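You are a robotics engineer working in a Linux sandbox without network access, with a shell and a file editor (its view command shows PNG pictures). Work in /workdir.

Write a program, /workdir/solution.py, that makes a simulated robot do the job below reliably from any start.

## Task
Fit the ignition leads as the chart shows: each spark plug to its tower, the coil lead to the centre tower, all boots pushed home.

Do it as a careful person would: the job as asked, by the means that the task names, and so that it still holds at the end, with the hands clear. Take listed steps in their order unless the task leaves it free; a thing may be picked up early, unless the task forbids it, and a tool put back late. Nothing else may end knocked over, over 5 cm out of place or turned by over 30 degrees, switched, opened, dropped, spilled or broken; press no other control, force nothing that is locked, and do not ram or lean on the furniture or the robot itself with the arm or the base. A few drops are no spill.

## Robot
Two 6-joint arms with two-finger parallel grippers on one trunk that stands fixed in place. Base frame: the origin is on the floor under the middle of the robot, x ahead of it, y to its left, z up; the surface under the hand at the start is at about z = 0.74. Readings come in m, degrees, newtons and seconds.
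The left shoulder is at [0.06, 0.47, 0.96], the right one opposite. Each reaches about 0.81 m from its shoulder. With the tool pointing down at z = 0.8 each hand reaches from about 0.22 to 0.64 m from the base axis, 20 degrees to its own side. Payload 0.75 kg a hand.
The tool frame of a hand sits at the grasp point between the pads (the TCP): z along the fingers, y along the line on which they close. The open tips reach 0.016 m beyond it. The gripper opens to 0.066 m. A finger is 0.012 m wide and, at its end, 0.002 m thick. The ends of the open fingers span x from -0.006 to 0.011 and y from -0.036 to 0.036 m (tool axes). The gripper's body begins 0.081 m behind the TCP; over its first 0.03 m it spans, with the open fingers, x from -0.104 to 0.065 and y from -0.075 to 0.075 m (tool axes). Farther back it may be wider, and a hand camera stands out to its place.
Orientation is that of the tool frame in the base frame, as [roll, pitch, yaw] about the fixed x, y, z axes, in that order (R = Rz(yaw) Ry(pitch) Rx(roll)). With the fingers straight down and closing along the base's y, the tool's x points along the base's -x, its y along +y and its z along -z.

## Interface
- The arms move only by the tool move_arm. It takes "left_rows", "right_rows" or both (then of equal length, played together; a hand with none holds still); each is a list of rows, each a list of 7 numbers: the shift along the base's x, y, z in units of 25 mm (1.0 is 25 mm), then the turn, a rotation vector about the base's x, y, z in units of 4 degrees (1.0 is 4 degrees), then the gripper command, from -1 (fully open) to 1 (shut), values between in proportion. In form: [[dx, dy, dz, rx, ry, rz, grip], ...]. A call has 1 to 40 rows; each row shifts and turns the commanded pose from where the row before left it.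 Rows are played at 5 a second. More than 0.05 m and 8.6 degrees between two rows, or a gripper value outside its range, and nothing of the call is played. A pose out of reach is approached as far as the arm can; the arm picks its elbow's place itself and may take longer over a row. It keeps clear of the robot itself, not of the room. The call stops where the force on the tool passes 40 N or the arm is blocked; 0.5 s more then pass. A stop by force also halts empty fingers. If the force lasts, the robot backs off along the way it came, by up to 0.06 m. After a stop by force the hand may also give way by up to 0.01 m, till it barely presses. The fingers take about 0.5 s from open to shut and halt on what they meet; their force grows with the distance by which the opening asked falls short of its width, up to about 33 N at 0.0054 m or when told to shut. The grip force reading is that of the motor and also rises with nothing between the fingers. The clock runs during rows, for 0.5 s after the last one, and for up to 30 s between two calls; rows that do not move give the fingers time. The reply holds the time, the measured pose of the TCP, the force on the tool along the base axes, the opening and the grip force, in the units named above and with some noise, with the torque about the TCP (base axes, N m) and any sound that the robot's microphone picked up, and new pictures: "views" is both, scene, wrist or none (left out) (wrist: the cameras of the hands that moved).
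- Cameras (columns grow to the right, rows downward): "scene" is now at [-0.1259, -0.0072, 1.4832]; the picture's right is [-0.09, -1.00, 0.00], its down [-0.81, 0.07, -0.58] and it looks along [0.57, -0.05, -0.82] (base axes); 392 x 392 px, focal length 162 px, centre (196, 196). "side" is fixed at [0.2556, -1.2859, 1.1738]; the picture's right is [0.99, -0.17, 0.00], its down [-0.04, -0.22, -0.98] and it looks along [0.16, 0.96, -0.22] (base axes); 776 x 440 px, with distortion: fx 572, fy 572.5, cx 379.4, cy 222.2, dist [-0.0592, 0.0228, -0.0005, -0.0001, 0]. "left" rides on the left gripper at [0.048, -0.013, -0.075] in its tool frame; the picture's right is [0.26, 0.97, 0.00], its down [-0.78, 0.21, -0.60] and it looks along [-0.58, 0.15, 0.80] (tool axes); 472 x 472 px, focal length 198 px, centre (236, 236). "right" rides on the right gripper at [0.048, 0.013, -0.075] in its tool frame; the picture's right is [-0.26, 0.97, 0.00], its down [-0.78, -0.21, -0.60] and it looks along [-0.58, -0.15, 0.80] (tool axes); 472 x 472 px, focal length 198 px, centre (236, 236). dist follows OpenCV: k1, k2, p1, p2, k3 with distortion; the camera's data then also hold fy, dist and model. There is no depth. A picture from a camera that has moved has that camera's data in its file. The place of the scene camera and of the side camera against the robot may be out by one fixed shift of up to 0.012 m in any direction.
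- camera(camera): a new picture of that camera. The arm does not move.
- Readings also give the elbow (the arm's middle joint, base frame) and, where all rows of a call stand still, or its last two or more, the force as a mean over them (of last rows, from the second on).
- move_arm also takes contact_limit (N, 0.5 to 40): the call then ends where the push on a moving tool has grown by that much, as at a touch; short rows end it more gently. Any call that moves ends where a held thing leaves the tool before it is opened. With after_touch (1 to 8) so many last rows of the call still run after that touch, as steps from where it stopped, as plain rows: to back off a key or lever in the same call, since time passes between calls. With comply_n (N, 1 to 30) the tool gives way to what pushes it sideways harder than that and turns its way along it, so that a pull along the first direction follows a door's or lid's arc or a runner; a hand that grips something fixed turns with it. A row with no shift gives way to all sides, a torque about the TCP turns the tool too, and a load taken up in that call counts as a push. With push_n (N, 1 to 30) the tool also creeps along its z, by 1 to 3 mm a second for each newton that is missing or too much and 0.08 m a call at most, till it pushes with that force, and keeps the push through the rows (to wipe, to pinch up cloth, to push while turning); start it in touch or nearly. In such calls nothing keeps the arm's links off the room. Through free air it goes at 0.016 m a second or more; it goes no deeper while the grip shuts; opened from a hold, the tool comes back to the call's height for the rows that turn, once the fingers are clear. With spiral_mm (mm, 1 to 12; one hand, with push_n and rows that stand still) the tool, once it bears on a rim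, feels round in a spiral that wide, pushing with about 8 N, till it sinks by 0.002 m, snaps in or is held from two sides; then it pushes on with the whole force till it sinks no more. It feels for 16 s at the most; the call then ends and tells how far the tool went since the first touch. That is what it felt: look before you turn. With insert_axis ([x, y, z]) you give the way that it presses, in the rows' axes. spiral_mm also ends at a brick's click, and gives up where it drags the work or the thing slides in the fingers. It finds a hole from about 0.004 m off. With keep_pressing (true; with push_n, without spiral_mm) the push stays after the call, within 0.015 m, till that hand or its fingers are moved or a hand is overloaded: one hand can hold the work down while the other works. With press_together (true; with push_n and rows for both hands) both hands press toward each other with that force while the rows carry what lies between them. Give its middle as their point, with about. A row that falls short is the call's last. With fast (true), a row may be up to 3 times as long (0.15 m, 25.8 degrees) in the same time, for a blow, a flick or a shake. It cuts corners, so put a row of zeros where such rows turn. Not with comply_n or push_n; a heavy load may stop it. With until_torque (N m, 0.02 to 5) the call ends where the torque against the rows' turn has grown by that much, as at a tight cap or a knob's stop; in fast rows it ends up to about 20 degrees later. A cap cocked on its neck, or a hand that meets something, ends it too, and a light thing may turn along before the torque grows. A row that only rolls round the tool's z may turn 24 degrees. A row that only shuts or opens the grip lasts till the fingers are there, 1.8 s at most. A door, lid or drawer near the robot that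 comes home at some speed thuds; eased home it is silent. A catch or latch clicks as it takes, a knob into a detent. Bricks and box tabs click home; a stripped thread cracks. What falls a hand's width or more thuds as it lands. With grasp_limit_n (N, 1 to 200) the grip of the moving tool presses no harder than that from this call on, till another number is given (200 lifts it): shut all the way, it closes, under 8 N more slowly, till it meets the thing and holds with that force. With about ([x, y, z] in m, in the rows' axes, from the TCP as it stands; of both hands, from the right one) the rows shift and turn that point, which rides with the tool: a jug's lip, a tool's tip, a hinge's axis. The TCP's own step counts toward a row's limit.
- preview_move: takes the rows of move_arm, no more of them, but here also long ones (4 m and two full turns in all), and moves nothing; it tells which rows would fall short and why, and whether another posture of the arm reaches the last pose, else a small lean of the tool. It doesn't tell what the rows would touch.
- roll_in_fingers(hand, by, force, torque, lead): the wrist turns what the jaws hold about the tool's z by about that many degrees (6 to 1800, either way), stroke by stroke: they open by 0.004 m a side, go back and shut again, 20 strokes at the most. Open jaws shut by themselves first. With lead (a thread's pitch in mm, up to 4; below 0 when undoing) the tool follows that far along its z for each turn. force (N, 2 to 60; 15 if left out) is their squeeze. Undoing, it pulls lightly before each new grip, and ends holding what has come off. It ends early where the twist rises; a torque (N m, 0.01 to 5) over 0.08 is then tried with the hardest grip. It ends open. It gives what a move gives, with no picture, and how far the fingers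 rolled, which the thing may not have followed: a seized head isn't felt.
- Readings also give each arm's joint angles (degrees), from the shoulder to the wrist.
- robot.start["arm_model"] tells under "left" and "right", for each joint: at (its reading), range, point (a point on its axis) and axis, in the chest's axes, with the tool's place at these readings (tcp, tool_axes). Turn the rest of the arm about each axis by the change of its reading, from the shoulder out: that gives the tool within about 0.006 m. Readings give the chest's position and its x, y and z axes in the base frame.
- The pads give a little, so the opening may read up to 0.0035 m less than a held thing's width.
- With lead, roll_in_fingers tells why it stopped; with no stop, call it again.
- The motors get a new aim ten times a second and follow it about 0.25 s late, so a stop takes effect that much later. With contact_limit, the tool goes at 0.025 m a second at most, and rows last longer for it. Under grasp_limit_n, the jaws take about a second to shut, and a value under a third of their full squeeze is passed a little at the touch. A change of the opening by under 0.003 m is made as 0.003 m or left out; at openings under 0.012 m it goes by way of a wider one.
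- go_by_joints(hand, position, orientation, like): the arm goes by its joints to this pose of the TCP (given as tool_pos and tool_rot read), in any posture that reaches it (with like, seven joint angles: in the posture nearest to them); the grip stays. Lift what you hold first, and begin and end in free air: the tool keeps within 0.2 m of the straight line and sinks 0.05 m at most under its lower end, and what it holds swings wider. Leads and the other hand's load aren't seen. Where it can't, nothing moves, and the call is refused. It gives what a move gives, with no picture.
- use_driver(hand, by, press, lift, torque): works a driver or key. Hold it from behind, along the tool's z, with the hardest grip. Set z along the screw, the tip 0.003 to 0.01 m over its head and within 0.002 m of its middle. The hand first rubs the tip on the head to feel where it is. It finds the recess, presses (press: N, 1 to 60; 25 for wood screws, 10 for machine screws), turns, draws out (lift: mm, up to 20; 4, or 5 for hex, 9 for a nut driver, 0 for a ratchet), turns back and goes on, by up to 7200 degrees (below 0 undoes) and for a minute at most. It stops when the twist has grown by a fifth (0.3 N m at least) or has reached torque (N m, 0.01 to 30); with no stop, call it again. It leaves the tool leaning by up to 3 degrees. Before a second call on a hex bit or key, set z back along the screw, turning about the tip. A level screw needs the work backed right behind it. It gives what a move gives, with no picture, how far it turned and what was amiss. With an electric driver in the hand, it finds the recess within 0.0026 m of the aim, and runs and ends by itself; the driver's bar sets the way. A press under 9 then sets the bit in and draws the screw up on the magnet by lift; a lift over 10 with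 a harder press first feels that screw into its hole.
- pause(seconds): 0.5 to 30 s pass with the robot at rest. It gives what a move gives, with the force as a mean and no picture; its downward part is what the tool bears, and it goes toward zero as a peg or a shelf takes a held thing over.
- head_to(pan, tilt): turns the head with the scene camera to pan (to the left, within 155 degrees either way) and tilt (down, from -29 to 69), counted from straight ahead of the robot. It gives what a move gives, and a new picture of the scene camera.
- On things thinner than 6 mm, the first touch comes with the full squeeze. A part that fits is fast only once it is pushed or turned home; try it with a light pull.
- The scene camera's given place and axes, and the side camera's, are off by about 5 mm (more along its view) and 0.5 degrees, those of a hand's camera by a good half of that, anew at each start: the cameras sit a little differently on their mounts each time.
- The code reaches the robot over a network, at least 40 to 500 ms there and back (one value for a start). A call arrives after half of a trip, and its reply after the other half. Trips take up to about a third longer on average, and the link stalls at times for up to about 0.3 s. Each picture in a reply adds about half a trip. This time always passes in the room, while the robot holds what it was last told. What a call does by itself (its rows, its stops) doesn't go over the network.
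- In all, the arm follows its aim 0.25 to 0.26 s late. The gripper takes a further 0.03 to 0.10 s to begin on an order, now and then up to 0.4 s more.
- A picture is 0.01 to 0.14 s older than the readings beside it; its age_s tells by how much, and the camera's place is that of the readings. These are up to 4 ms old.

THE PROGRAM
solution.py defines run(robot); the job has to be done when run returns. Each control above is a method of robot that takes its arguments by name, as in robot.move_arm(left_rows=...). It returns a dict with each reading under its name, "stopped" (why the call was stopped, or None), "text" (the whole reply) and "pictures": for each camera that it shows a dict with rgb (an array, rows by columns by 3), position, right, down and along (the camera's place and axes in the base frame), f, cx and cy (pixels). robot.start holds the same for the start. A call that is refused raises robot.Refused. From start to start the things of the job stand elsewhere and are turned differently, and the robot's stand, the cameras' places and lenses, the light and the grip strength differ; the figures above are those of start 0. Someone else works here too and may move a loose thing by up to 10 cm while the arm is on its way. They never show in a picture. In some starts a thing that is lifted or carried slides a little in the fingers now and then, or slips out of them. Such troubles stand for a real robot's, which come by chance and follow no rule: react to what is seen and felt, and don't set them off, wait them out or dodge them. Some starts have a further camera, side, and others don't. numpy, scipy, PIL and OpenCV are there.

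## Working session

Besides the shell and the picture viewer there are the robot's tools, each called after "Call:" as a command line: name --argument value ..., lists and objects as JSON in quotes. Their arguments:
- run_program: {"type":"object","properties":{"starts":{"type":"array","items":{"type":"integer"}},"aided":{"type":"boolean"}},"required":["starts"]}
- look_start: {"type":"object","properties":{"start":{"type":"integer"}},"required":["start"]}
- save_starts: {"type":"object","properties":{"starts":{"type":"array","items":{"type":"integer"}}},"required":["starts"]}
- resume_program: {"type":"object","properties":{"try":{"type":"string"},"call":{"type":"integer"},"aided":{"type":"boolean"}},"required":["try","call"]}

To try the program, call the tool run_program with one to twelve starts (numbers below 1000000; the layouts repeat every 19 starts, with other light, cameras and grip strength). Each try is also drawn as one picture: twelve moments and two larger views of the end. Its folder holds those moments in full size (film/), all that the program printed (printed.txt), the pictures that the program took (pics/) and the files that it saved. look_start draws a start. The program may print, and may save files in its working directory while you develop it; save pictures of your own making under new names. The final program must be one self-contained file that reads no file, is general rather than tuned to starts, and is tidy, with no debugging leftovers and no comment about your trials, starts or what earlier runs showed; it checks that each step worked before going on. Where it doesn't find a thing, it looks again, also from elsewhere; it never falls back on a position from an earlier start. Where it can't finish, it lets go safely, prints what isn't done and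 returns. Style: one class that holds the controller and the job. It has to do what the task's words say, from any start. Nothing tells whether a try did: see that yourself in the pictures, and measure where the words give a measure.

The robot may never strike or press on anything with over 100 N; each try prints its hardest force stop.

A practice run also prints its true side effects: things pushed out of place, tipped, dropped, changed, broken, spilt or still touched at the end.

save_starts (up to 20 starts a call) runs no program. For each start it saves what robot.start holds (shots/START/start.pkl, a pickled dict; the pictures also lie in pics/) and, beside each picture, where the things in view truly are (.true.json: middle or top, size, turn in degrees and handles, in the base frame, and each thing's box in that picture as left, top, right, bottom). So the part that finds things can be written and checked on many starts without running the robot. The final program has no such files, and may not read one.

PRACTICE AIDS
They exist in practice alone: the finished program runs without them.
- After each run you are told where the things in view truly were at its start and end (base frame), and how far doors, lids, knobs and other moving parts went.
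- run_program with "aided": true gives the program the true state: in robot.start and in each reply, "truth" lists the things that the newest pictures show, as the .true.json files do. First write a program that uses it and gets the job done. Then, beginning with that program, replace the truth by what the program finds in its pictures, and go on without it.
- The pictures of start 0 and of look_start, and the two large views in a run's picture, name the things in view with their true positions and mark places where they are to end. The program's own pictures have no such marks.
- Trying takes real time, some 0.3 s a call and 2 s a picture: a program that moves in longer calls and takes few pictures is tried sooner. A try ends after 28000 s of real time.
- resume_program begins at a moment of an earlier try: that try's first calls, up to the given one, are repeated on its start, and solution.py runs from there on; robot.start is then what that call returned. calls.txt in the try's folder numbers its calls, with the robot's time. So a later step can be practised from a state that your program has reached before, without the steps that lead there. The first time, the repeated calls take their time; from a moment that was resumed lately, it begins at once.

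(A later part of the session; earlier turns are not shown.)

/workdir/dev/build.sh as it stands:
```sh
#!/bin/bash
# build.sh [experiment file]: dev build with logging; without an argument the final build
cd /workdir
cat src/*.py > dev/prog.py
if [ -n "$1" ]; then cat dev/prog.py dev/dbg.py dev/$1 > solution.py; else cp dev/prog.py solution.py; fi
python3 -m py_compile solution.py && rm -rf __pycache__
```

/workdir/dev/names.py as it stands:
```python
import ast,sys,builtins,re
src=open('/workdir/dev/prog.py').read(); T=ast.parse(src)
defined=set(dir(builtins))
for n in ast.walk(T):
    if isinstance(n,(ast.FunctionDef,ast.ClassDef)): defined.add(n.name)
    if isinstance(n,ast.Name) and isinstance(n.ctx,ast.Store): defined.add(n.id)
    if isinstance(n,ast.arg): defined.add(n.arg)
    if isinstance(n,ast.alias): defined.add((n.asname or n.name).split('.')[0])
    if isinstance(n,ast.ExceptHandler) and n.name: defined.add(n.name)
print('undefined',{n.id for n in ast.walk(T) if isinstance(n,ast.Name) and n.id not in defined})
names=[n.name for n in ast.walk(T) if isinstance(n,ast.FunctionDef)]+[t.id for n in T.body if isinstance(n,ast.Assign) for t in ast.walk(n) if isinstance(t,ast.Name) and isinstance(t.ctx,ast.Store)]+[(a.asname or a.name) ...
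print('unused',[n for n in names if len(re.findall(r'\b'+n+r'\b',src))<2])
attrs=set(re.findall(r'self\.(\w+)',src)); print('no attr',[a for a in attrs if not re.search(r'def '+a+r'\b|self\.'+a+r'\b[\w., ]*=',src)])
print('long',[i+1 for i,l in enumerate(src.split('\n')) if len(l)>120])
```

```bash
cd /workdir && cat src/a_head.py src/m_motion.py
```

```text
"""Fits the ignition leads of a bench engine: plugs to towers as its chart shows, the coil lead to the centre."""
from contextlib import suppress
from heapq import heappop, heappush
from itertools import combinations, islice, product
from types import SimpleNamespace as Record

import cv2
import numpy as np
from numpy.linalg import norm
from scipy import ndimage
from scipy.optimize import least_squares, linear_sum_assignment
from scipy.spatial import cKDTree
from scipy.spatial.transform import Rotation

HANDS = ("left", "right")
SIDE = {"left": 1.0, "right": -1.0}
OTHER = {"left": "right", "right": "left"}
X, Y, Z = np.eye(3)
BATCH = 32768  # points that are worked on at a time

# The robot. Lengths are in metres and angles in degrees, but joint values are in radians.
JOINTS = [0, 1, 3, 4, 5, 6]
JOINT_PLAY = np.radians([0.12, 1.1, 0.45, 0.12, 0.25, 0.12])  # half the band in which friction holds a joint
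JOINT_STIFFNESS = np.degrees([3.0, 4.0, 4.2, 0.9, 2.9, 0.9])  # N m a radian
FULL_OPENING, WRIST_REACH = 0.066, 0.585
PAD = np.array([0.003, 0, 0.01])  # where the pads bear on a boot, in the tool's frame
POINTING_DOWN = np.diag([-1.0, 1.0, -1.0])
# Sections of a finger, as (z, least x, greatest x, inner y, outer y), with y counted from its pad.
FINGER = np.array([(17, -3, 8, 0, 2), (-5, -11, 13, 0, 10), (-40, -25, 21, 1, 25), (-55, -30, 25, 3, 38),
                   (-78, -30, 19, 3, 42)]) / 1000
# Boxes, as least and greatest x, y and z in millimetres: the gripper's rail, two cameras and wrist, and the stand.
GRIPPER = [(-28, 18, -75, 75, -102, -75), (15, 65, -26, 26, -97, -72), (-112, -25, -23, 23, -142, -93),
           (-32, 32, -32, 32, -215, -100)]
STAND = (-300, 170, -620, 620, 780, 835)

# The parts.
TOWER_RING = 0.033
PLUG_PITCH, PLUG_RISE, CHART_LEAN = 0.09, 25, 30
# Round parts as (depth behind the tip or mouth, radius).
SHAPES = {"black": np.array([(0, 9), (44, 9), (56, 4.5)]) / 1000,
          "red": np.array([(0, 10.5), (28.5, 10.5), (40.5, 4.5)]) / 1000,
          "plug": np.array([(6, 3.7), (10, 5.25), (29, 5.25)]) / 1000,
          "coil": np.array([(0, 14), (25, 14), (30, 5)]) / 1000,
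          "cable": np.array([(0, 3.5)]) / 1000}
# The head's plate, block and cover, from the bench under the middle of the plug tips.
HEAD = [(33, 160, -207, 207, 0, 7), (49, 141, -181, 181, 0, 86), (56, 134, -173, 173, 86, 132)]
# The plates of distributor and coil and the distributor's bracket, from the bench under the centre tower's tip.
PLATES = [(42, 137, -51, 51, 0, 7), (48, 130, -190, -100, 0, 7), (55, 120, -25, 25, 0, 60)]
LEAD_LENGTH, COIL_LEAD_LENGTH, CABLE_RADIUS = 0.495, 0.29, 0.0035

# The job.
HAND_FOR = {"black": "left", "red": "right"}
GRASP_DEPTH = {"black": 0.03, "red": 0.025, "cable": 0.0}  # behind the mouth
HOME_DEPTH = {"black": 0.031, "red": 0.016}  # of the mouth past the tip of its plug or tower
HOVER, TRAVEL_HEIGHT = 0.045, 0.29
LEASH = 0.43  # how far a held boot may be from the seated one of its lead
MOST_PUSH = 30  # newtons
ROCKING = (4, 0), (0, 3), (-4, 0), (0, -3)  # the tilts of a boot on its plug, as (down, left)
PUSH_ROLLS = range(-45, 76, 5)
MOST_ROUNDS, MOST_TRIES = 40, 12  # of looking and acting: in all, and for one lead
AIMS = np.array([(0, 0), (0, 3), (0, -3), (3, 0), (-3, 0), (0, 6), (0, -6)]) / 1000  # tried in turn, as (left, up)
MOST_DOUBT = 40.0  # the cost of a cable's course at which its ends are no longer taken to be of one lead
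FAIR_COST, MOST_COST = 4.0, 9.0  # of a grasp or a push that is good enough, and that is still worth trying
TOWER_ORDER = (1, -1), (-1, -1), (1, 1), (0, 0), (-1, 1)  # as (left, up): no boot then bars the way to a later one


def mirrored(*stations):
    return [(station, np.multiply(station, [1, -1, 1, -1, 1, -1])) for station in stations]


# Where the hands look from. The tour is varied enough to calibrate the arms; the overview keeps above fitted leads.
TOUR = mirrored((0.33, 0.17, 0.30, -15, 5, 0), (0.38, 0.14, 0.24, -15, -12, -8), (0.33, 0.14, 0.20, -10, 15, -10),
                (0.32, 0.20, 0.21, 35, 10, 0), (0.37, 0.30, 0.19, 20, -10, 10), (0.42, 0.36, 0.22, -15, -12, 0),
                (0.40, 0.38, 0.20, -65, 10, 0), (0.30, 0.30, 0.22, -30, 15, 0))
CLOSE_UP = [((0.43, 0.22, 0.19, -20, -15, 0), (0.45, -0.28, 0.19, 35, 0, 0)),
            ((0.38, 0.18, 0.12, 0, 10, -10), (0.45, -0.22, 0.18, 0, 10, 0)),
            ((0.37, 0.05, 0.13, -10, 12, -20), (0.48, -0.22, 0.20, 0, -10, 15)),
            ((0.42, 0.07, 0.19, -30, -5, -15), (0.44, -0.19, 0.19, -25, 5, 0))]
CHART_VIEWS = [((0.40, 0.10, 0.22, -40, 12, 0), (0.44, -0.30, 0.20, -12, 14, 0)),
               ((0.42, 0.12, 0.22, -25, 15, 0), (0.45, -0.27, 0.20, 0, 14, 0)),
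               ((0.40, 0.16, 0.22, -15, 20, 0), (0.44, -0.14, 0.20, 5, 14, 0))]
OVERVIEW = mirrored((0.28, 0.33, 0.29, -15, 0, 0), (0.38, 0.35, 0.29, -15, -28, 0), (0.36, 0.14, 0.29, -10, -28, -8),
                    (0.27, 0.14, 0.29, -10, 0, -8), (0.215, 0.13, 0.17, -15, 30, 0), (0.23, 0.31, 0.17, -25, 28, 0))


class Setback(Exception):
    """A step did not work as it should."""


class Stopped(Setback):
    """A move ended at a touch."""


class LeadFitter:
    """The controller of both arms, and the job."""

    def __init__(self, robot):
        self.robot = robot
        self.reading = robot.start
        self.arms = {hand: self.make_arm(hand) for hand in HANDS}
        self.table = 0.74
        self.rig, self.jobs, self.leads = None, [], []
        self.anchor = None  # where the cable leaves the seated end of the lead in hand
        self.last_laid = np.zeros(3)  # where a boot was last laid down
        self.care = 1.0  # how much a brush with an obstacle counts; less where there is no other way
        self.snapped = False
        self.setbacks = 0

    # ------------------------------------------------------------------------------------------- moving

    def make_arm(self, hand):
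        model, chest = self.reading["arm_model"][hand], np.array(self.reading["chest position"])
        arm = Record(
            axes=unit(np.array(model["axis"])[JOINTS]), points=np.array(model["point"])[JOINTS] + chest,
            rest=np.radians(model["at"])[JOINTS], ranges=np.radians(np.array(model["range"])[JOINTS] + [2, -2]),
            tool=(np.array(model["tcp"]) + chest, Rotation.from_matrix(np.transpose(model["tool_axes"])).as_matrix()),
            side=SIDE[hand], errors=np.zeros(12), white=np.float32(128), grip=-1.0, way=np.zeros(6),
            held=None, way_out=[], way_back=[], failed=[])
        arm.limits, arm.q = arm.ranges, self.read_joints(hand, arm)
        arm.command = forward(arm, arm.q)[:2]
        return arm

    def read_joints(self, hand, arm):
        """The joint readings, sharpened by the finer reading of the tool's place."""
        q = np.radians(self.reading[hand + "_joint angles"])[JOINTS]
        place, _, jacobian, _ = forward(arm, q)
        linear = jacobian[:3]
        gain = linear.T @ np.linalg.inv(linear @ linear.T + 0.02 * np.eye(3))
        return q + gain @ (self.reading[hand + "_tool_pos"] - place)

    def note(self, reply):
        self.reading = reply
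        self.snapped |= "snap" in reply["text"]
        for hand, arm in self.arms.items():
            arm.q = self.read_joints(hand, arm)
        return reply

    def pose(self, hand):
        """The tool's true place and orientation."""
        arm = self.arms[hand]
        return forward(arm, arm.q + arm.errors[:6])[:2]

    def opening(self, hand):
        return self.reading[hand + "_opening"]

    def solve(self, hand, pose, near=None):
        """The joint readings at which the tool truly has a pose, or None."""
        arm = self.arms[hand]
        q = inverse(arm, pose, (arm.q if near is None else near) + arm.errors[:6])
        return None if q is None else q - arm.errors[:6]

    def joint_path(self, hand, poses, step):
        """Joint readings along straight lines through poses, row by row."""
        last, q, path = self.pose(hand), self.arms[hand].q, []
        for pose in poses:
            span = max(norm(pose[0] - last[0]) / step, norm(spin_between(last[1], pose[1])) / np.radians(6))
            count = max(1, int(np.ceil(span)))
            for k in range(1, count + 1):
                q = self.solve(hand, between(last, pose, k / count), q)
                if q is None:
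                    raise Setback(f"the {hand} hand cannot reach {np.round(pose[0], 2)}")
                path.append(q)
            last = pose
        return path

    def play(self, commands, **options):
        """Sends joint commands, a list for each hand that moves, as rows."""
        rows = {hand: [] for hand in commands}
        for k in range(max(map(len, commands.values()))):
            ends = {hand: forward(self.arms[hand], qs[min(k, len(qs) - 1)])[:2] for hand, qs in commands.items()}
            steps = {hand: row_between(self.arms[hand].command, end) for hand, end in ends.items()}
            parts = int(max(norm(step.reshape(2, 3), axis=1).max() for step in steps.values()) / 1.98) + 1
            for hand, step in steps.items():
                rows[hand] += [[*(step / parts).tolist(), self.arms[hand].grip]] * parts
                self.arms[hand].command = ends[hand]
        for first in range(0, max(map(len, rows.values())), 40):
            reply = self.robot.move_arm(**{hand + "_rows": rows[hand][first:first + 40] for hand in rows}, **options)
            self.note(reply)
            if reply["stopped"] or "out of reach" in reply["text"]:
                for arm in map(self.arms.get, rows):
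                    arm.command, arm.way = forward(arm, arm.q)[:2], np.zeros(6)
                raise Stopped(reply["stopped"] or "a hand fell short of its aim")

    def follow(self, paths, learn=True, **options):
        """Runs along joint paths, with each command leading its joint by the friction that holds it back.

        Where it learns, the next move makes up for what the hands have missed.
        """
        commands = {}
        for hand, path in paths.items():
            arm, last, commands[hand] = self.arms[hand], self.arms[hand].q, []
            for q in path:
                moved = np.abs(q - last) > np.radians(0.04)
                arm.way = np.where(moved, np.sign(q - last), arm.way)
                last = np.where(moved, q, last)
                commands[hand].append(q + arm.way * JOINT_PLAY)
        self.play(commands, **options)
        for arm in map(self.arms.get, paths if learn else ()):
            arm.command = forward(arm, arm.q + arm.way * JOINT_PLAY)[:2]

    def move(self, step=0.03, learn=True, gently=False, **routes):
        """Takes each named hand through its list of true poses; gently, only as far as a touch."""
        paths = {hand: self.joint_path(hand, poses, step) for hand, poses in routes.items()}
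        self.follow(paths, learn, **({"contact_limit": 16} if gently else {}))

    def settle(self, hand, pose, gently=False):
        """Moves a hand to a pose nearby, and makes up for what it misses unless it bears on something."""
        for _ in range(3):
            self.move(step=0.01, gently=gently, **{hand: [pose]})
            if norm(self.pose(hand)[0] - pose[0]) < 0.0015 or -pose[1][:, 2] @ self.reading[hand + "_force"] > 16:
                return

    def lean(self, hand, pose, force=np.zeros(3)):
        """Commands a pose, and on top of it the give of the joints under a push with a force."""
        arm = self.arms[hand]
        give = forward(arm, arm.q)[2][:3].T @ force / JOINT_STIFFNESS
        self.play({hand: [self.joint_path(hand, [pose], 0.03)[-1] + arm.way * JOINT_PLAY + give]})

    def ease(self, hand):
        """Ends a push: commands the pose that the hand has."""
        self.arms[hand].way = np.zeros(6)
        with suppress(Setback):
            self.lean(hand, self.pose(hand))

    def route(self, hand, poses):
        """The way of a hand out from where it is, across over everything, and through a list of true poses."""
        arm = self.arms[hand]
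        leaving = arm.way_out or [self.pose(hand)]
        start, end = (within_reach(arm, raised(pose, self.table + TRAVEL_HEIGHT)) for pose in (leaving[-1], poses[0]))
        postures = [q for pose in (start, end) for q in [posture(arm, pose)] if q is not None] or [arm.q]
        halfway = (start[0] + end[0]) / 2, forward(arm, np.mean(postures, 0))[1]
        return [*(within_reach(arm, pose) for pose in (*leaving, start, halfway, end)), *poses]

    def can_travel(self, hand, poses):
        """Tells whether a hand can take the route to a list of true poses, clear of the robot itself."""
        arm = self.arms[hand]
        try:
            path = self.joint_path(hand, self.route(hand, poses), 0.04)
        except Setback:
            return False
        stops = [arm.command] + [forward(arm, q)[:2] for q in path[::-(len(path) // 40 + 1)][::-1]]
        rows = [[*row_between(start, end).tolist(), arm.grip] for start, end in zip(stops, stops[1:])]
        return "would fall short" not in self.robot.preview_move(**{hand + "_rows": rows})["text"]

    def travel(self, **ends):
        """Takes each named hand along the route to its list of true poses."""
        routes = {hand: self.route(hand, poses) for hand, poses in ends.items()}
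        for hand in routes:
            self.arms[hand].way_out = []
        self.move(step=0.04, **routes)

    def withdraw(self, *hands):
        """Takes the named hands up and to their own sides, clear of the work."""
        self.travel(**{hand: [self.station(0.28, 0.33 * SIDE[hand], TRAVEL_HEIGHT, -15 * SIDE[hand], 0)]
                       for hand in hands})

    def station(self, x, y, height, *lean):
        """The pose of a hand at a height over the bench, with a heading, a tilt and a roll."""
        return np.array([x, y, self.table + height]), leaning(*lean)

    def set_fingers(self, **openings):
        """Opens each named hand to a width; zero shuts it with the whole force."""
        for hand, width in openings.items():
            self.arms[hand].grip = float(np.clip(1 - 2 * width / FULL_OPENING, -1, 1))
        self.stand_still(openings, rows=2)

    def stand_still(self, hands, rows=1, **options):
        still = {hand + "_rows": [[0.0] * 6 + [self.arms[hand].grip]] * rows for hand in hands}
        self.note(self.robot.move_arm(**still, **options))

    # ------------------------------------------------------------------------------------------ looking

    def look(self, *hands):
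        """Pictures from the cameras of the named hands at rest, with their true poses."""
        self.stand_still(hands, views="wrist")
        views = []
        for hand in hands:
            picture = self.reading["pictures"][hand]
            axes = Rotation.from_matrix(np.column_stack([picture["right"], picture["down"], picture["along"]]))
            views.append(Record(hand=hand, q=self.arms[hand].q, opening=self.opening(hand), rgb=picture["rgb"],
                                f=picture["f"], centre=np.array([picture["cx"], picture["cy"]]) - 0.5, features=None,
                                postures={name: arm.q for name, arm in self.arms.items()},
                                read_place=np.array(picture["position"]), read_axes=axes.as_matrix()))
            self.place_view(views[-1])
        return views

    def place_view(self, view):
        arm = self.arms[view.hand]
        view.place, view.axes = camera_pose(arm, view, arm.errors)
        view.tool = forward(arm, view.q + arm.errors[:6])[:2]
        solids = {hand: arm_solids(own, view.postures[hand] + own.errors[:6]) for hand, own in self.arms.items()}
        view.free = clear_of_fingers(view) * clear_of(view, solids[OTHER[view.hand]] + solids[view.hand][:1])
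        view.evidence = {}
        view.colour = view.rgb.astype(np.float32) / arm.white

    def calibrate(self, views):
        """Finds the errors of joint readings and camera mounts that make the views agree, and the bench's height."""
        for view in views:
            view.features = view.features or find_features(view)
        spread = np.tile(np.r_[[0.05] * 6, [0.003] * 3, [0.005] * 3], 2)
        errors = np.concatenate([self.arms[hand].errors for hand in HANDS])
        for tolerance, scales in ((12, (12, 4, 1.5)), (0.8, (0.4,)))[int(errors.any()):]:
            pairs = [(i, j, *match_features(views[i], views[j], tolerance))
                     for i, j in combinations(range(len(views)), 2)]
            pairs = [pair for pair in pairs if len(pair[2]) >= 8]
            if len(pairs) < len(views):
                raise Setback("the pictures have too little in common to calibrate the arms")
            first, second = (np.concatenate([np.full(len(pair[2]), pair[k]) for pair in pairs]) for k in (0, 1))
            lines_a, lines_b = (np.concatenate([pair[k] for pair in pairs]) for k in (2, 3))

            def matched_rays(trial):
                poses = [camera_pose(self.arms[v.hand], v, trial.reshape(2, 12)[HANDS.index(v.hand)]) for v in views]
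                places, axes = map(np.array, zip(*poses))
                return (places[first], np.einsum("nij,nj->ni", axes[first], lines_a),
                        places[second], np.einsum("nij,nj->ni", axes[second], lines_b))

            def misses(trial, scale):
                start_a, along_a, start_b, along_b = matched_rays(trial)
                pixels = epipolar_errors(start_b - start_a, along_a, along_b) * views[0].f
                return np.r_[np.sign(pixels) * np.sqrt(np.log1p((pixels / scale) ** 2)), trial / spread]

            for scale in scales:
                errors = least_squares(misses, errors, x_scale=spread, args=(scale,), max_nfev=12, ftol=1e-5).x
            for arm, own in zip(self.arms.values(), errors.reshape(2, 12)):
                arm.errors, arm.limits = own, np.clip(arm.ranges + own[:6, None], arm.ranges[:, :1], arm.ranges[:, 1:])
            for view in views:
                self.place_view(view)
        start_a, along_a, start_b, along_b = matched_rays(errors)
        points, apart, reach = meeting_points(start_a, along_a, start_b, along_b)
        sure = (apart < 0.0006) & (reach > 0.05) & (reach < 0.45) & ((along_a * along_b).sum(1) < 0.97)
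        heights = points[sure & (np.abs(points[:, 2] - self.table) < 0.03), 2]
        for width in (0.01, 0.003, 0.0015, 0.001, 0.001, 0.001):
            self.table = np.average(heights, weights=np.exp(-0.5 * ((heights - self.table) / width) ** 2) + 1e-12)
        return points[sure]

    def balance_colours(self, views):
        """Takes the bench top as each camera's neutral grey."""
        bench = box_points((0.29, -0.45, self.table), (0.46, 0.45, self.table + 0.005), 0.01)
        for hand, arm in self.arms.items():
            shades = [sample(view.rgb, pixels)[sample(view.free, pixels) > 0.99]
                      for view in views if view.hand == hand for pixels in [project(view, bench)]]
            arm.white = np.median(np.concatenate(shades), 0).astype(np.float32)
        for view in views:
            self.place_view(view)

    def look_from(self, stations):
        """Pictures from both hands at stations, which are shifted sideways after each setback."""
        views, shift = [], (0, 0.02, -0.02)[self.setbacks % 3]
        for pair in stations:
            self.move(step=0.04, **{hand: [self.station(x, y + shift, *rest)]
                                    for hand, (x, y, *rest) in zip(HANDS, pair)})
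            views += self.look(*HANDS)
        return views
```

```bash
cd /workdir && cat dev/dbg.py dev/x4.py dev/ok.py dev/lg.sh; dev/build.sh && python3 dev/names.py; wc solution.py
```

```text
import pickle, time, traceback, builtins
np.set_printoptions(precision=4, suppress=True, linewidth=170)
_out = None
def log(*a):
    global _out
    if _out is None: _out = open('log.txt', 'w')
    builtins.print(*a, file=_out, flush=True)
def mm(v): return '[' + ' '.join(f'{x*1000:.1f}' for x in np.ravel(v)) + ']'
def cm(v): return '[' + ' '.join(f'{x*1000:.0f}' for x in np.ravel(v)) + ']'
_last = None
def print(*a):
    global _last
    log('PRINT', *a)
    if a != _last: builtins.print(*[str(x)[:70] for x in a])
    _last = a
def bdesc(b): return f"{b.kind[0]}{cm(middle(b) if b.kind != 'cable' else b.tip)}h{heading_of(b.axis):.0f}e{np.degrees(np.arcsin(b.axis[2])):.0f}" + ('F' if b.fixed else 'GUESS' if b.guessed else f"s{getattr(b, 'sureness', 0):.2f}")
class Dbg(LeadFitter):
    def __init__(s, robot):
        s.shots = []; s.data = dict(stocks=[], moves=[], films=[]); s.tag = ''; s.verbose = False
        super().__init__(robot)
    def L(s, *a): log(f"{s.reading['t']:6.1f}", *a)
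    def note(s, r):
        super().note(r)
        t = r.get('text', '')
        extra = [l for l in t.split('\n') if not any(l.startswith(k) for k in ('stops so far', 't:', 'left_', 'right_', 'left joints', 'right joints', 'chest', 'head pan', 'truth', 'picture', 'Picture'))]
        if any(extra) or r.get('stopped'): s.L('   [reply]', r.get('stopped'), [e[:160] for e in extra if e])
        return r
    def look(s, *hands):
        V = super().look(*hands)
        for v in V:
            v.n = len(s.shots); v.t = s.reading.get('t'); v.truth = s.reading.get('truth'); v.tag = s.tag; v.held = s.arms[v.hand].held
            with open('shots.bin', 'ab') as f: f.write(np.ascontiguousarray(v.rgb).tobytes())
            s.shots.append({k: getattr(v, k) for k in 'hand postures q opening f centre read_place read_axes place axes tool n t truth tag held'.split()})
        return V
    def follow(s, paths, *a, **k):
        super().follow(paths, *a, **k)
        for h in paths:
            arm = s.arms[h]; g = forward(arm, paths[h][-1] + arm.errors[:6])[:2]; p, R = s.pose(h)
            s.data['moves'].append((s.reading['t'], h, s.tag, arm.q.copy(), arm.command, s.reading[h + '_force'], s.reading[h + '_moment'], s.opening(h), arm.way.copy()))
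            if s.verbose: s.L('     ', s.tag, h[0], 'at', cm(p), 'err', mm(p - g[0]), np.degrees(spin_between(g[1], R)).round(1), 'F', np.round(s.reading[h + '_force']), 'op', s.opening(h))
    def film(s, tag):
        s.data['films'].append((s.reading['t'], tag, s.robot.camera(camera='scene')['pictures']['scene']['rgb']))
    def staged(name, verbose=False):
        def f(s, *a, **k):
            old = s.tag, s.verbose; s.tag, s.verbose = name, verbose
            try: return getattr(LeadFitter, name)(s, *a, **k)
            finally: s.tag, s.verbose = old
        return f
    for _n in ('survey', 'travel'): locals()[_n] = staged(_n)
    for _n in ('lift_plug_lead', 'lift_coil_lead', 'release', 'put_down'): locals()[_n] = staged(_n, True)
    def take_stock(s, *a, **k):
        t = time.process_time(); Dbg.staged('take_stock')(s, *a, **k)
        s.L('STOCK', len(s.data['stocks']), f'cpu {time.process_time()-t:.0f}s views', len(s.shots) - 12, '-', len(s.shots) - 1)
        for l in s.leads:
            if not is_fitted(l): log('        ', f'{l.doubt:3.0f}', *map(bdesc, l.ends.values()))
        s.data['stocks'].append((list(range(len(s.shots) - 12, len(s.shots))), [dict(course=l.course, doubt=l.doubt, ends={k: vars(e) for k, e in l.ends.items()}) for l in s.leads]))
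    def pick(s, grasps):
        for h, g in grasps.items():
            R = g.poses[0][1]; s.L('PICK', h, bdesc(g.part), f'cost {g.cost:.1f} slant {angle(R[:,2], g.part.axis):.0f} head {heading_of(np.cross(R[:,1],Z)):.0f} roll {np.degrees(np.arcsin(R[2,1])):.0f} front {g.poses[-1][0][0]:.3f}')
        try: Dbg.staged('pick', True)(s, grasps)
        finally:
            for h in grasps:
                H = s.arms[h].held
                if H: s.L('   held', h, mm(H.tip - GRASP_DEPTH[H.kind] * H.axis), f'slant {angle(H.axis, Z):.0f}', s.opening(h))
            s.tag = 'picked'; s.look(*grasps)
    def lay_handy(s, *a): return Dbg.staged('lay_handy', True)(s, *a)
    def plan_spot(s, lead, kind, socket):
        t = time.process_time(); p = super().plan_spot(lead, kind, socket); s.L('   spot', cm(middle(p.boot)), f'{p.cost:.1f}+{p.grasp_cost:.1f} {time.process_time()-t:.0f}s'); return p
    def fit(s, job, *a):
        s.L('FIT', job.name); Dbg.staged('fit', True)(s, job, *a)
    def can_travel(s, hand, poses):
        ok = super().can_travel(hand, poses)
        if not ok: s.L('      cannot travel', hand, cm(poses[-1][0]))
        return ok
    def plan_drag(s, lead, kind, goal):
        t = time.process_time(); g = super().plan_drag(lead, kind, goal); s.L('   DRAG?', g and f'{g.grasp.cost:.1f} {g.cost:.1f} {bdesc(g.grasp.part)}', f'{time.process_time()-t:.0f}s'); return g
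    def push_home(s, job, lead, kind):
        s.L('PUSH', kind); s.film('push')
        try: Dbg.staged('push_home', True)(s, job, lead, kind)
        finally: s.tag = 'pushed'; s.look(HAND_FOR[kind])
    def lean(s, hand, pose, force=np.zeros(3)):
        try: super().lean(hand, pose, force)
        finally:
            so = s.socket; fr = frame_along(-so.axis); b = s.held_part(hand)
            f = f'{norm(force):.0f}'
            if norm(force) > 5 and not (s.forces and s.forces[-1].endswith(':' + f)) and not (s.snapped and s.forces and s.forces[-1] == '!'): s.forces.append(f'{(b.tip - so.tip) @ fr[:, 0] * 1000:.0f}:{f}')
            if s.snapped and '!' not in s.forces: s.forces.append('!')
            s.L('      lean', f'{norm(force):.0f}N', 'mouth', mm((b.tip - so.tip) @ fr), 'F', (np.array(s.reading[hand + '_force']) @ fr).round(0), 'op', s.opening(hand))
    def press(s, hand, socket, aim, roll):
        s.socket = socket; H = s.arms[hand].held; d0 = s.depth(hand, socket); s.forces = []
        r = super().press(hand, socket, aim, roll)
        s.L('   PRESS', hand, f'from {d0*1000:.0f} to {s.depth(hand, socket)*1000:.1f} on', r, 'snapped', s.snapped, ' '.join(s.forces)); return r
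    def sight(s, hand, widely=False):
        H = s.arms[hand].held; tag = s.tag; s.tag = 'sight' + 'W' * widely
        super().sight(hand, widely); s.tag = tag; N = s.arms[hand].held
        T = [b for b in s.reading.get('truth') or [] if 'boot' in b['name']]; b = s.held_part(hand); c = b.tip - SHAPES[b.kind][-1, 0] / 2 * b.axis
        if T:
            B = min(T, key=lambda t: norm(t['centre'] - c)); tr = f"true {cm((B['centre'] - c) @ frame_along(b.axis))} tilt {B['tilt'] - angle(b.axis, -Z):.0f}"
        s.L('   SIGHT' if widely else '      sight', hand[0], mm((N.tip - GRASP_DEPTH[N.kind] * N.axis)[::2]), f'slant {angle(N.axis, Z):.0f} moved', mm(((N.tip - H.tip) @ frame_along(H.axis))[::2]), f"f{getattr(N, 'found', 0):.2f}" + 'OLD' * (N is H), tr if T else '')
    def tug(s):
        a = norm(s.span())
        try: super().tug()
        finally: s.L('   TUG', f'{a*1000:.0f} -> {norm(s.span())*1000:.0f}', *(np.round(s.reading[h + '_force']) for h in HANDS))
    def plan_grasp(s, lead, kind, socket):
        g = super().plan_grasp(lead, kind, socket); s.L('   plan', bdesc(lead.ends[kind]), g and f'{g.cost:.1f}'); return g
    def dump(s):
        pickle.dump(dict(views=s.shots, arms={h: vars(a) for h, a in s.arms.items()}, table=s.table, data=s.data,
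                         rig=getattr(s, 'rig', None), jobs=getattr(s, 'jobs', None), start={k: v for k, v in s.robot.start.items() if k != 'pictures'}), open('dump.pkl', 'wb'))
def run(robot):
    s = Dbg(robot)
    try: experiment(s)
    except Exception: log(traceback.format_exc()); builtins.print(traceback.format_exc()[-400:])
    finally:
        import resource; log('maxrss', resource.getrusage(resource.RUSAGE_SELF).ru_maxrss >> 10); s.dump()
def restore(robot, run):
    D = pickle.load(open(f'/workdir/runs/{run}/dump.pkl', 'rb')); t = robot.start['t'] + 0.05
    s = Dbg.__new__(Dbg); s.shots = []; s.data = dict(stocks=[], moves=[], films=[]); s.tag = ''; s.verbose = False
    now = robot.start; robot_start = D['start']
    class R0: start = robot_start
    LeadFitter.__init__(s, R0); s.robot = robot; s.reading = now; s.table = D['table']; s.rig = D['rig']; s.jobs = D['jobs']; s.forces = []
    s.rig.post = np.r_[s.jobs[3].sockets['red'].tip[:2], s.table]
    for h, arm in s.arms.items():
        for k in ('errors', 'white', 'limits'): setattr(arm, k, D['arms'][h][k])
        arm.q = s.read_joints(h, arm)
        m = [m for m in D['data']['moves'] if m[1] == h and m[0] <= t][-1]; arm.command, arm.way = m[4], m[8]
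        v = [v for v in D['views'] if v['hand'] == h and v['t'] <= t][-1]
        arm.held = v['held'] if s.opening(h) < 0.021 else None
        arm.grip = 1.0 if arm.held else 1 - 2 * s.opening(h) / FULL_OPENING
    s.D = D
    return s
def true_boot(s, hand, socket):
    v = s.look(hand)[0]; fr = frame_along(-socket.axis)
    B = min((b for b in v.truth if 'boot' in b['name']), key=lambda b: norm(b['centre'] - socket.tip))
    out = f"true {mm((B['centre'] - socket.tip) @ fr)} yaw {B['yaw']} tilt {B['tilt']}"
    H = s.arms[hand].held
    if H:
        N = refit_held([v], v.tool, H); out += f" slip {mm([(N.tip - H.tip) @ H.axis])} slant {angle(N.axis, Z):.1f} f{N.found:.2f}"
    s.L('          ', out)
def experiment(s):
    s.run()
import sys,glob,re
for d in sorted(glob.glob(f'/workdir/runs/{sys.argv[1]}_*')):
    t=open(d+'/log.txt').read()
    print(d.split('/')[-1], 'setbacks', t.count('PRINT Setback'), 'force', t.count('passed its limit'), 'pop', t.count('pop'), 'thud', t.count('thud'), 'presses', t.count('PRESS'), 'stocks', t.count('STOCK'))
#!/bin/bash
# compact log: lg.sh RUN [from] [to]
grep -v '^ *[0-9.]*       ' /workdir/runs/*$1/log.txt | grep -v 'heard: snap' | awk -v a=${2:-0} -v b=${3:-99999} '{if ($1+0>0 && $1 ~ /^[0-9]+\.[0-9]$/) t=$1+0; if (t>=a && t<=b) print}' | tr -s ' ' | cut -c1-${W:-135}
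undefined set()
unused ['__init__']
no attr []
long []
 1817 11750 95357 solution.py
```

```bash
cd /workdir && cp -r src src_034 && cp solution.py dev/final_034.py && md5sum solution.py
```

```text
8b9ee0c7589c16df5e3c3e9796efbe1a  solution.py
```

Call:
run_program --starts '[127,128,129,130,131,132,133,134,135,136]'

```text
start 127: the program ran to its end; ended at 873 s after 605 calls; force stops 0; side effects: none; picture: runs/034_start127/film.png
truly, at the start (base frame, m): plug lead middle [0.319, 0.12, 0.745]; plug boot middle [0.316, 0.39, 0.749], turned 0.0 degrees; tower boot middle [0.321, -0.142, 0.75], turned -179.0 degrees; plug lead middle [0.353, -0.013, 0.745]; plug boot middle [0.337, 0.256, 0.749], turned 8.0 degrees; tower boot middle [0.354, -0.275, 0.75], turned 180.0 degrees; plug lead middle [0.375, 0.093, 0.754]; plug boot middle [0.402, 0.348, 0.753], turned -178.0 degrees; tower boot middle [0.471, -0.137, 0.751], turned -142.0 degrees; plug lead middle [0.412, 0.043, 0.745]; plug boot middle [0.368, 0.307, 0.749], turned 20.0 degrees; tower boot middle [0.42, -0.218, 0.75], turned -177.0 degrees; coil lead middle [0.412, -0.38, 0.753]; tower boot middle [0.311, -0.326, 0.75], turned 92.0 degrees
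truly, at the end (base frame, m): plug lead middle [0.369, -0.16, 0.907]; plug boot middle [0.457, -0.06, 0.817], turned -109.0 degrees; tower boot middle [0.518, -0.244, 0.882], turned -152.0 degrees; plug lead middle [0.369, -0.097, 0.889]; plug boot middle [0.457, 0.03, 0.817], turned -118.0 degrees; tower boot middle [0.517, -0.197, 0.882], turned -162.0 degrees; plug lead middle [0.407, 0.0, 0.843]; plug boot middle [0.457, 0.209, 0.817], turned 137.0 degrees; tower boot middle [0.484, -0.196, 0.849], turned -111.0 degrees; plug lead middle [0.374, -0.065, 0.862]; plug boot middle [0.457, 0.12, 0.817], turned -134.0 degrees; tower boot middle [0.484, -0.243, 0.849], turned -150.0 degrees; coil lead middle [0.447, -0.294, 0.834]; tower boot middle [0.501, -0.221, 0.866], turned 158.0 degrees
All leads are fitted and home.

start 128: the program ran to its end; ended at 831 s after 577 calls; force stops 0; side effects: none; picture: runs/034_start128/film.png
truly, at the start (base frame, m): plug lead middle [0.301, 0.024, 0.745]; plug boot middle [0.301, 0.294, 0.749], turned 0.0 degrees; tower boot middle [0.3, -0.238, 0.75], turned 180.0 degrees; plug lead middle [0.354, -0.013, 0.745]; plug boot middle [0.354, 0.257, 0.749], turned 0.0 degrees; tower boot middle [0.354, -0.275, 0.75], turned -180.0 degrees; plug lead middle [0.429, 0.073, 0.745]; plug boot middle [0.413, 0.343, 0.749], turned 3.0 degrees; tower boot middle [0.447, -0.188, 0.75], turned -176.0 degrees; plug lead middle [0.391, -0.013, 0.747]; plug boot middle [0.36, 0.254, 0.768], turned 32.0 degrees; tower boot middle [0.404, -0.274, 0.75], turned -179.0 degrees; coil lead middle [0.444, -0.41, 0.753]; tower boot middle [0.356, -0.377, 0.75], turned 95.0 degrees
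truly, at the end (base frame, m): plug lead middle [0.37, -0.161, 0.909]; plug boot middle [0.457, -0.06, 0.817], turned -109.0 degrees; tower boot middle [0.517, -0.244, 0.883], turned 157.0 degrees; plug lead middle [0.369, -0.097, 0.892]; plug boot middle [0.457, 0.03, 0.817], turned -119.0 degrees; tower boot middle [0.517, -0.197, 0.883], turned -169.0 degrees; plug lead middle [0.416, 0.006, 0.837]; plug boot middle [0.457, 0.21, 0.817], turned -137.0 degrees; tower boot middle [0.484, -0.196, 0.85], turned -149.0 degrees; plug lead middle [0.374, -0.061, 0.863]; plug boot middle [0.457, 0.12, 0.817], turned -136.0 degrees; tower boot middle [0.484, -0.243, 0.849], turned 139.0 degrees; coil lead middle [0.447, -0.295, 0.835]; tower boot middle [0.501, -0.221, 0.866], turned 152.0 degrees
All leads are fitted and home.

start 129: the program ran to its end; ended at 1044 s after 641 calls; force stops 0; side effects: none; picture: runs/034_start129/film.png
truly, at the start (base frame, m): plug lead middle [0.316, 0.052, 0.745]; plug boot middle [0.313, 0.322, 0.749], turned 0.0 degrees; tower boot middle [0.318, -0.21, 0.75], turned -180.0 degrees; plug lead middle [0.354, -0.013, 0.745]; plug boot middle [0.354, 0.257, 0.749], turned 0.0 degrees; tower boot middle [0.354, -0.275, 0.75], turned -180.0 degrees; plug lead middle [0.406, 0.083, 0.745]; plug boot middle [0.388, 0.351, 0.749], turned 7.0 degrees; tower boot middle [0.372, -0.174, 0.75], turned 163.0 degrees; plug lead middle [0.459, -0.037, 0.745]; plug boot middle [0.449, 0.233, 0.749], turned 2.0 degrees; tower boot middle [0.469, -0.299, 0.75], turned -179.0 degrees; coil lead middle [0.413, -0.383, 0.753]; tower boot middle [0.313, -0.327, 0.75], turned 85.0 degrees; firing order chart middle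 [0.775, -0.152, 0.873], turned -85.0 degrees
truly, at the end (base frame, m): plug lead middle [0.371, -0.159, 0.909]; plug boot middle [0.457, -0.06, 0.817], turned -112.0 degrees; tower boot middle [0.518, -0.243, 0.883], turned -151.0 degrees; plug lead middle [0.37, -0.098, 0.892]; plug boot middle [0.457, 0.03, 0.817], turned -115.0 degrees; tower boot middle [0.517, -0.197, 0.882], turned -171.0 degrees; plug lead middle [0.374, -0.064, 0.863]; plug boot middle [0.457, 0.12, 0.817], turned -134.0 degrees; tower boot middle [0.484, -0.243, 0.849], turned -169.0 degrees; plug lead middle [0.409, 0.002, 0.842]; plug boot middle [0.457, 0.21, 0.817], turned -135.0 degrees; tower boot middle [0.484, -0.196, 0.849], turned -163.0 degrees; coil lead middle [0.447, -0.295, 0.836]; tower boot middle [0.501, -0.22, 0.866], turned 151.0 degrees
All leads are fitted and home.

start 130: the program ran to its end; ended at 843 s after 612 calls; force stops 0; side effects: none; picture: runs/034_start130/film.png
truly, at the start (base frame, m): plug lead middle [0.32, 0.094, 0.745]; plug boot middle [0.336, 0.364, 0.749], turned -3.0 degrees; tower boot middle [0.304, -0.167, 0.75], turned 177.0 degrees; plug lead middle [0.359, -0.023, 0.745]; plug boot middle [0.36, 0.247, 0.749], turned 0.0 degrees; tower boot middle [0.358, -0.285, 0.75], turned 180.0 degrees; plug lead middle [0.403, 0.15, 0.748]; plug boot middle [0.484, 0.393, 0.749], turned -3.0 degrees; tower boot middle [0.222, -0.016, 0.728], turned 72.0 degrees; plug lead middle [0.45, -0.096, 0.745]; plug boot middle [0.42, 0.173, 0.749], turned 6.0 degrees; tower boot middle [0.483, -0.356, 0.75], turned -169.0 degrees; coil lead middle [0.425, -0.399, 0.753]; tower boot middle [0.327, -0.361, 0.75], turned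 97.0 degrees
truly, at the end (base frame, m): plug lead middle [0.371, -0.16, 0.911]; plug boot middle [0.457, -0.06, 0.817], turned -108.0 degrees; tower boot middle [0.518, -0.243, 0.883], turned -148.0 degrees; plug lead middle [0.368, -0.096, 0.891]; plug boot middle [0.457, 0.03, 0.817], turned -118.0 degrees; tower boot middle [0.517, -0.197, 0.882], turned 170.0 degrees; plug lead middle [0.42, 0.002, 0.846]; plug boot middle [0.457, 0.21, 0.817], turned 79.0 degrees; tower boot middle [0.484, -0.196, 0.85], turned -17.0 degrees; plug lead middle [0.374, -0.063, 0.863]; plug boot middle [0.457, 0.12, 0.817], turned -135.0 degrees; tower boot middle [0.484, -0.243, 0.849], turned -167.0 degrees; coil lead middle [0.447, -0.294, 0.835]; tower boot middle [0.501, -0.221, 0.866], turned 153.0 degrees
All leads are fitted and home.

start 131: the program ran to its end; ended at 991 s after 683 calls; force stops 0; side effects: none; picture: runs/034_start131/film.png
truly, at the start (base frame, m): plug lead middle [0.433, 0.149, 0.747]; plug boot middle [0.404, 0.418, 0.749], turned 5.0 degrees; tower boot middle [0.472, -0.11, 0.751], turned -178.0 degrees; plug lead middle [0.318, -0.026, 0.745]; plug boot middle [0.333, 0.244, 0.749], turned -4.0 degrees; tower boot middle [0.321, -0.288, 0.75], turned -176.0 degrees; plug lead middle [0.377, 0.059, 0.745]; plug boot middle [0.353, 0.328, 0.749], turned 8.0 degrees; tower boot middle [0.379, -0.202, 0.75], turned -178.0 degrees; plug lead middle [0.449, 0.001, 0.745]; plug boot middle [0.458, 0.271, 0.749], turned -2.0 degrees; tower boot middle [0.439, -0.261, 0.75], turned 179.0 degrees; coil lead middle [0.421, -0.41, 0.754]; tower boot middle [0.308, -0.381, 0.75], turned 86.0 degrees
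truly, at the end (base frame, m): plug lead middle [0.4, 0.004, 0.845]; plug boot middle [0.457, 0.21, 0.817], turned -136.0 degrees; tower boot middle [0.484, -0.196, 0.849], turned -163.0 degrees; plug lead middle [0.371, -0.158, 0.911]; plug boot middle [0.457, -0.06, 0.817], turned -106.0 degrees; tower boot middle [0.518, -0.243, 0.883], turned -157.0 degrees; plug lead middle [0.371, -0.097, 0.894]; plug boot middle [0.457, 0.03, 0.817], turned -130.0 degrees; tower boot middle [0.518, -0.197, 0.883], turned -150.0 degrees; plug lead middle [0.375, -0.066, 0.865]; plug boot middle [0.457, 0.12, 0.817], turned -137.0 degrees; tower boot middle [0.484, -0.243, 0.849], turned -133.0 degrees; coil lead middle [0.447, -0.298, 0.839]; tower boot middle [0.501, -0.22, 0.866], turned 150.0 degrees
All leads are fitted and home.

start 132: the program ran to its end; ended at 1040 s after 666 calls; force stops 0; side effects: none; picture: runs/034_start132/film.png
truly, at the start (base frame, m): plug lead middle [0.322, 0.052, 0.745]; plug boot middle [0.322, 0.322, 0.749], turned 0.0 degrees; tower boot middle [0.322, -0.21, 0.75], turned 180.0 degrees; plug lead middle [0.36, -0.034, 0.745]; plug boot middle [0.358, 0.236, 0.749], turned 0.0 degrees; tower boot middle [0.362, -0.296, 0.75], turned -180.0 degrees; plug lead middle [0.425, 0.099, 0.745]; plug boot middle [0.403, 0.369, 0.749], turned 5.0 degrees; tower boot middle [0.446, -0.162, 0.75], turned -175.0 degrees; plug lead middle [0.469, -0.018, 0.745]; plug boot middle [0.442, 0.251, 0.749], turned 6.0 degrees; tower boot middle [0.495, -0.279, 0.75], turned -174.0 degrees; coil lead middle [0.429, -0.41, 0.753]; tower boot middle [0.322, -0.384, 0.75], turned 94.0 degrees
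truly, at the end (base frame, m): plug lead middle [0.371, -0.158, 0.91]; plug boot middle [0.457, -0.06, 0.817], turned -116.0 degrees; tower boot middle [0.518, -0.243, 0.883], turned -151.0 degrees; plug lead middle [0.37, -0.098, 0.892]; plug boot middle [0.457, 0.03, 0.817], turned -124.0 degrees; tower boot middle [0.517, -0.197, 0.882], turned -150.0 degrees; plug lead middle [0.373, -0.061, 0.864]; plug boot middle [0.457, 0.12, 0.817], turned -136.0 degrees; tower boot middle [0.483, -0.242, 0.85], turned 136.0 degrees; plug lead middle [0.399, 0.006, 0.845]; plug boot middle [0.457, 0.21, 0.817], turned -134.0 degrees; tower boot middle [0.484, -0.196, 0.849], turned -169.0 degrees; coil lead middle [0.447, -0.295, 0.836]; tower boot middle [0.501, -0.22, 0.866], turned 156.0 degrees
All leads are fitted and home.

start 133: the program ran to its end; ended at 953 s after 592 calls; force stops 0; side effects: none; picture: runs/034_start133/film.png
truly, at the start (base frame, m): plug lead middle [0.322, 0.073, 0.745]; plug boot middle [0.337, 0.343, 0.749], turned -3.0 degrees; tower boot middle [0.308, -0.189, 0.75], turned 177.0 degrees; plug lead middle [0.446, -0.101, 0.745]; plug boot middle [0.454, 0.169, 0.749], turned -2.0 degrees; tower boot middle [0.438, -0.362, 0.75], turned 178.0 degrees; plug lead middle [0.478, 0.061, 0.745]; plug boot middle [0.48, 0.331, 0.749], turned 0.0 degrees; tower boot middle [0.476, -0.201, 0.75], turned 179.0 degrees; plug lead middle [0.402, 0.092, 0.745]; plug boot middle [0.387, 0.362, 0.749], turned 3.0 degrees; tower boot middle [0.416, -0.169, 0.75], turned -177.0 degrees; coil lead middle [0.444, -0.413, 0.753]; tower boot middle [0.352, -0.38, 0.75], turned 88.0 degrees
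truly, at the end (base frame, m): plug lead middle [0.37, -0.158, 0.909]; plug boot middle [0.457, -0.06, 0.817], turned -109.0 degrees; tower boot middle [0.518, -0.243, 0.883], turned -152.0 degrees; plug lead middle [0.375, -0.063, 0.863]; plug boot middle [0.457, 0.12, 0.817], turned -136.0 degrees; tower boot middle [0.484, -0.243, 0.849], turned 142.0 degrees; plug lead middle [0.438, 0.0, 0.827]; plug boot middle [0.457, 0.21, 0.817], turned -138.0 degrees; tower boot middle [0.484, -0.196, 0.85], turned -157.0 degrees; plug lead middle [0.369, -0.096, 0.89]; plug boot middle [0.457, 0.03, 0.817], turned -129.0 degrees; tower boot middle [0.517, -0.197, 0.882], turned -163.0 degrees; coil lead middle [0.447, -0.296, 0.838]; tower boot middle [0.501, -0.221, 0.866], turned 151.0 degrees
All leads are fitted and home.

start 134: the program ran to its end; ended at 1206 s after 698 calls; force stops 0; side effects: none; picture: runs/034_start134/film.png
truly, at the start (base frame, m): plug lead middle [0.321, 0.064, 0.745]; plug boot middle [0.333, 0.334, 0.749], turned -3.0 degrees; tower boot middle [0.308, -0.197, 0.75], turned 177.0 degrees; plug lead middle [0.339, -0.025, 0.745]; plug boot middle [0.357, 0.244, 0.749], turned -4.0 degrees; tower boot middle [0.321, -0.286, 0.75], turned 176.0 degrees; plug lead middle [0.388, 0.074, 0.745]; plug boot middle [0.397, 0.344, 0.749], turned -2.0 degrees; tower boot middle [0.378, -0.187, 0.75], turned 178.0 degrees; plug lead middle [0.468, -0.026, 0.745]; plug boot middle [0.457, 0.244, 0.749], turned 2.0 degrees; tower boot middle [0.479, -0.288, 0.75], turned -178.0 degrees; coil lead middle [0.417, -0.394, 0.753]; tower boot middle [0.314, -0.348, 0.75], turned 88.0 degrees
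truly, at the end (base frame, m): plug lead middle [0.37, -0.093, 0.898]; plug boot middle [0.457, 0.03, 0.817], turned -135.0 degrees; tower boot middle [0.517, -0.197, 0.882], turned 177.0 degrees; plug lead middle [0.371, -0.162, 0.906]; plug boot middle [0.457, -0.06, 0.817], turned 119.0 degrees; tower boot middle [0.517, -0.243, 0.882], turned -74.0 degrees; plug lead middle [0.374, -0.065, 0.865]; plug boot middle [0.457, 0.12, 0.817], turned -136.0 degrees; tower boot middle [0.484, -0.243, 0.849], turned -148.0 degrees; plug lead middle [0.393, 0.004, 0.849]; plug boot middle [0.457, 0.21, 0.817], turned -134.0 degrees; tower boot middle [0.484, -0.196, 0.849], turned -150.0 degrees; coil lead middle [0.447, -0.295, 0.836]; tower boot middle [0.501, -0.221, 0.866], turned 151.0 degrees
Setback: stopped in row 2 (left hand): the held thing left the tool; the commanded pose is now the measured one
All leads are fitted and home.

start 135: the program ran to its end; ended at 1072 s after 632 calls; force stops 0; side effects: none; picture: runs/034_start135/film.png
truly, at the start (base frame, m): plug lead middle [0.311, 0.043, 0.745]; plug boot middle [0.305, 0.313, 0.749], turned 1.0 degrees; tower boot middle [0.317, -0.219, 0.75], turned -179.0 degrees; plug lead middle [0.354, -0.013, 0.745]; plug boot middle [0.354, 0.257, 0.749], turned 0.0 degrees; tower boot middle [0.354, -0.275, 0.75], turned 180.0 degrees; plug lead middle [0.357, 0.133, 0.746]; plug boot middle [0.364, 0.391, 0.749], turned 14.0 degrees; tower boot middle [0.244, -0.091, 0.732], turned 102.0 degrees; plug lead middle [0.46, -0.038, 0.745]; plug boot middle [0.416, 0.229, 0.749], turned 11.0 degrees; tower boot middle [0.505, -0.295, 0.75], turned -167.0 degrees; coil lead middle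 [0.45, -0.416, 0.754]; tower boot middle [0.359, -0.386, 0.75], turned 88.0 degrees
truly, at the end (base frame, m): plug lead middle [0.372, -0.159, 0.914]; plug boot middle [0.457, -0.06, 0.817], turned -105.0 degrees; tower boot middle [0.518, -0.243, 0.883], turned -150.0 degrees; plug lead middle [0.37, -0.096, 0.894]; plug boot middle [0.457, 0.03, 0.817], turned -115.0 degrees; tower boot middle [0.518, -0.197, 0.882], turned 178.0 degrees; plug lead middle [0.375, -0.063, 0.865]; plug boot middle [0.457, 0.12, 0.817], turned -136.0 degrees; tower boot middle [0.484, -0.243, 0.849], turned -176.0 degrees; plug lead middle [0.394, 0.005, 0.848]; plug boot middle [0.457, 0.21, 0.817], turned -134.0 degrees; tower boot middle [0.484, -0.196, 0.85], turned -150.0 degrees; coil lead middle [0.447, -0.296, 0.838]; tower boot middle [0.501, -0.22, 0.866], turned 157.0 degrees
All leads are fitted and home.

start 136: the program ran to its end; ended at 1054 s after 713 calls; force stops 0; side effects: none; picture: runs/034_start136/film.png
truly, at the start (base frame, m): plug lead middle [0.311, 0.06, 0.745]; plug boot middle [0.308, 0.33, 0.749], turned 0.0 degrees; tower boot middle [0.313, -0.202, 0.75], turned -180.0 degrees; plug lead middle [0.345, -0.019, 0.745]; plug boot middle [0.357, 0.251, 0.749], turned -3.0 degrees; tower boot middle [0.333, -0.281, 0.75], turned 177.0 degrees; plug lead middle [0.442, 0.073, 0.749]; plug boot middle [0.445, 0.343, 0.749], turned -180.0 degrees; tower boot middle [0.439, -0.188, 0.751], turned 18.0 degrees; plug lead middle [0.486, -0.047, 0.75]; plug boot middle [0.432, 0.218, 0.75], turned -162.0 degrees; tower boot middle [0.537, -0.304, 0.75], turned -172.0 degrees; coil lead middle [0.424, -0.39, 0.753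]; tower boot middle [0.333, -0.341, 0.75], turned 94.0 degrees
truly, at the end (base frame, m): plug lead middle [0.369, -0.16, 0.907]; plug boot middle [0.457, -0.06, 0.817], turned -112.0 degrees; tower boot middle [0.518, -0.244, 0.883], turned -149.0 degrees; plug lead middle [0.369, -0.099, 0.89]; plug boot middle [0.457, 0.03, 0.817], turned -119.0 degrees; tower boot middle [0.517, -0.197, 0.882], turned -175.0 degrees; plug lead middle [0.428, 0.004, 0.849]; plug boot middle [0.457, 0.209, 0.817], turned 43.0 degrees; tower boot middle [0.484, -0.196, 0.849], turned -22.0 degrees; plug lead middle [0.376, -0.061, 0.862]; plug boot middle [0.457, 0.12, 0.817], turned 85.0 degrees; tower boot middle [0.484, -0.243, 0.849], turned -53.0 degrees; coil lead middle [0.447, -0.295, 0.835]; tower boot middle [0.501, -0.221, 0.866], turned 161.0 degrees
All leads are fitted and home.
```

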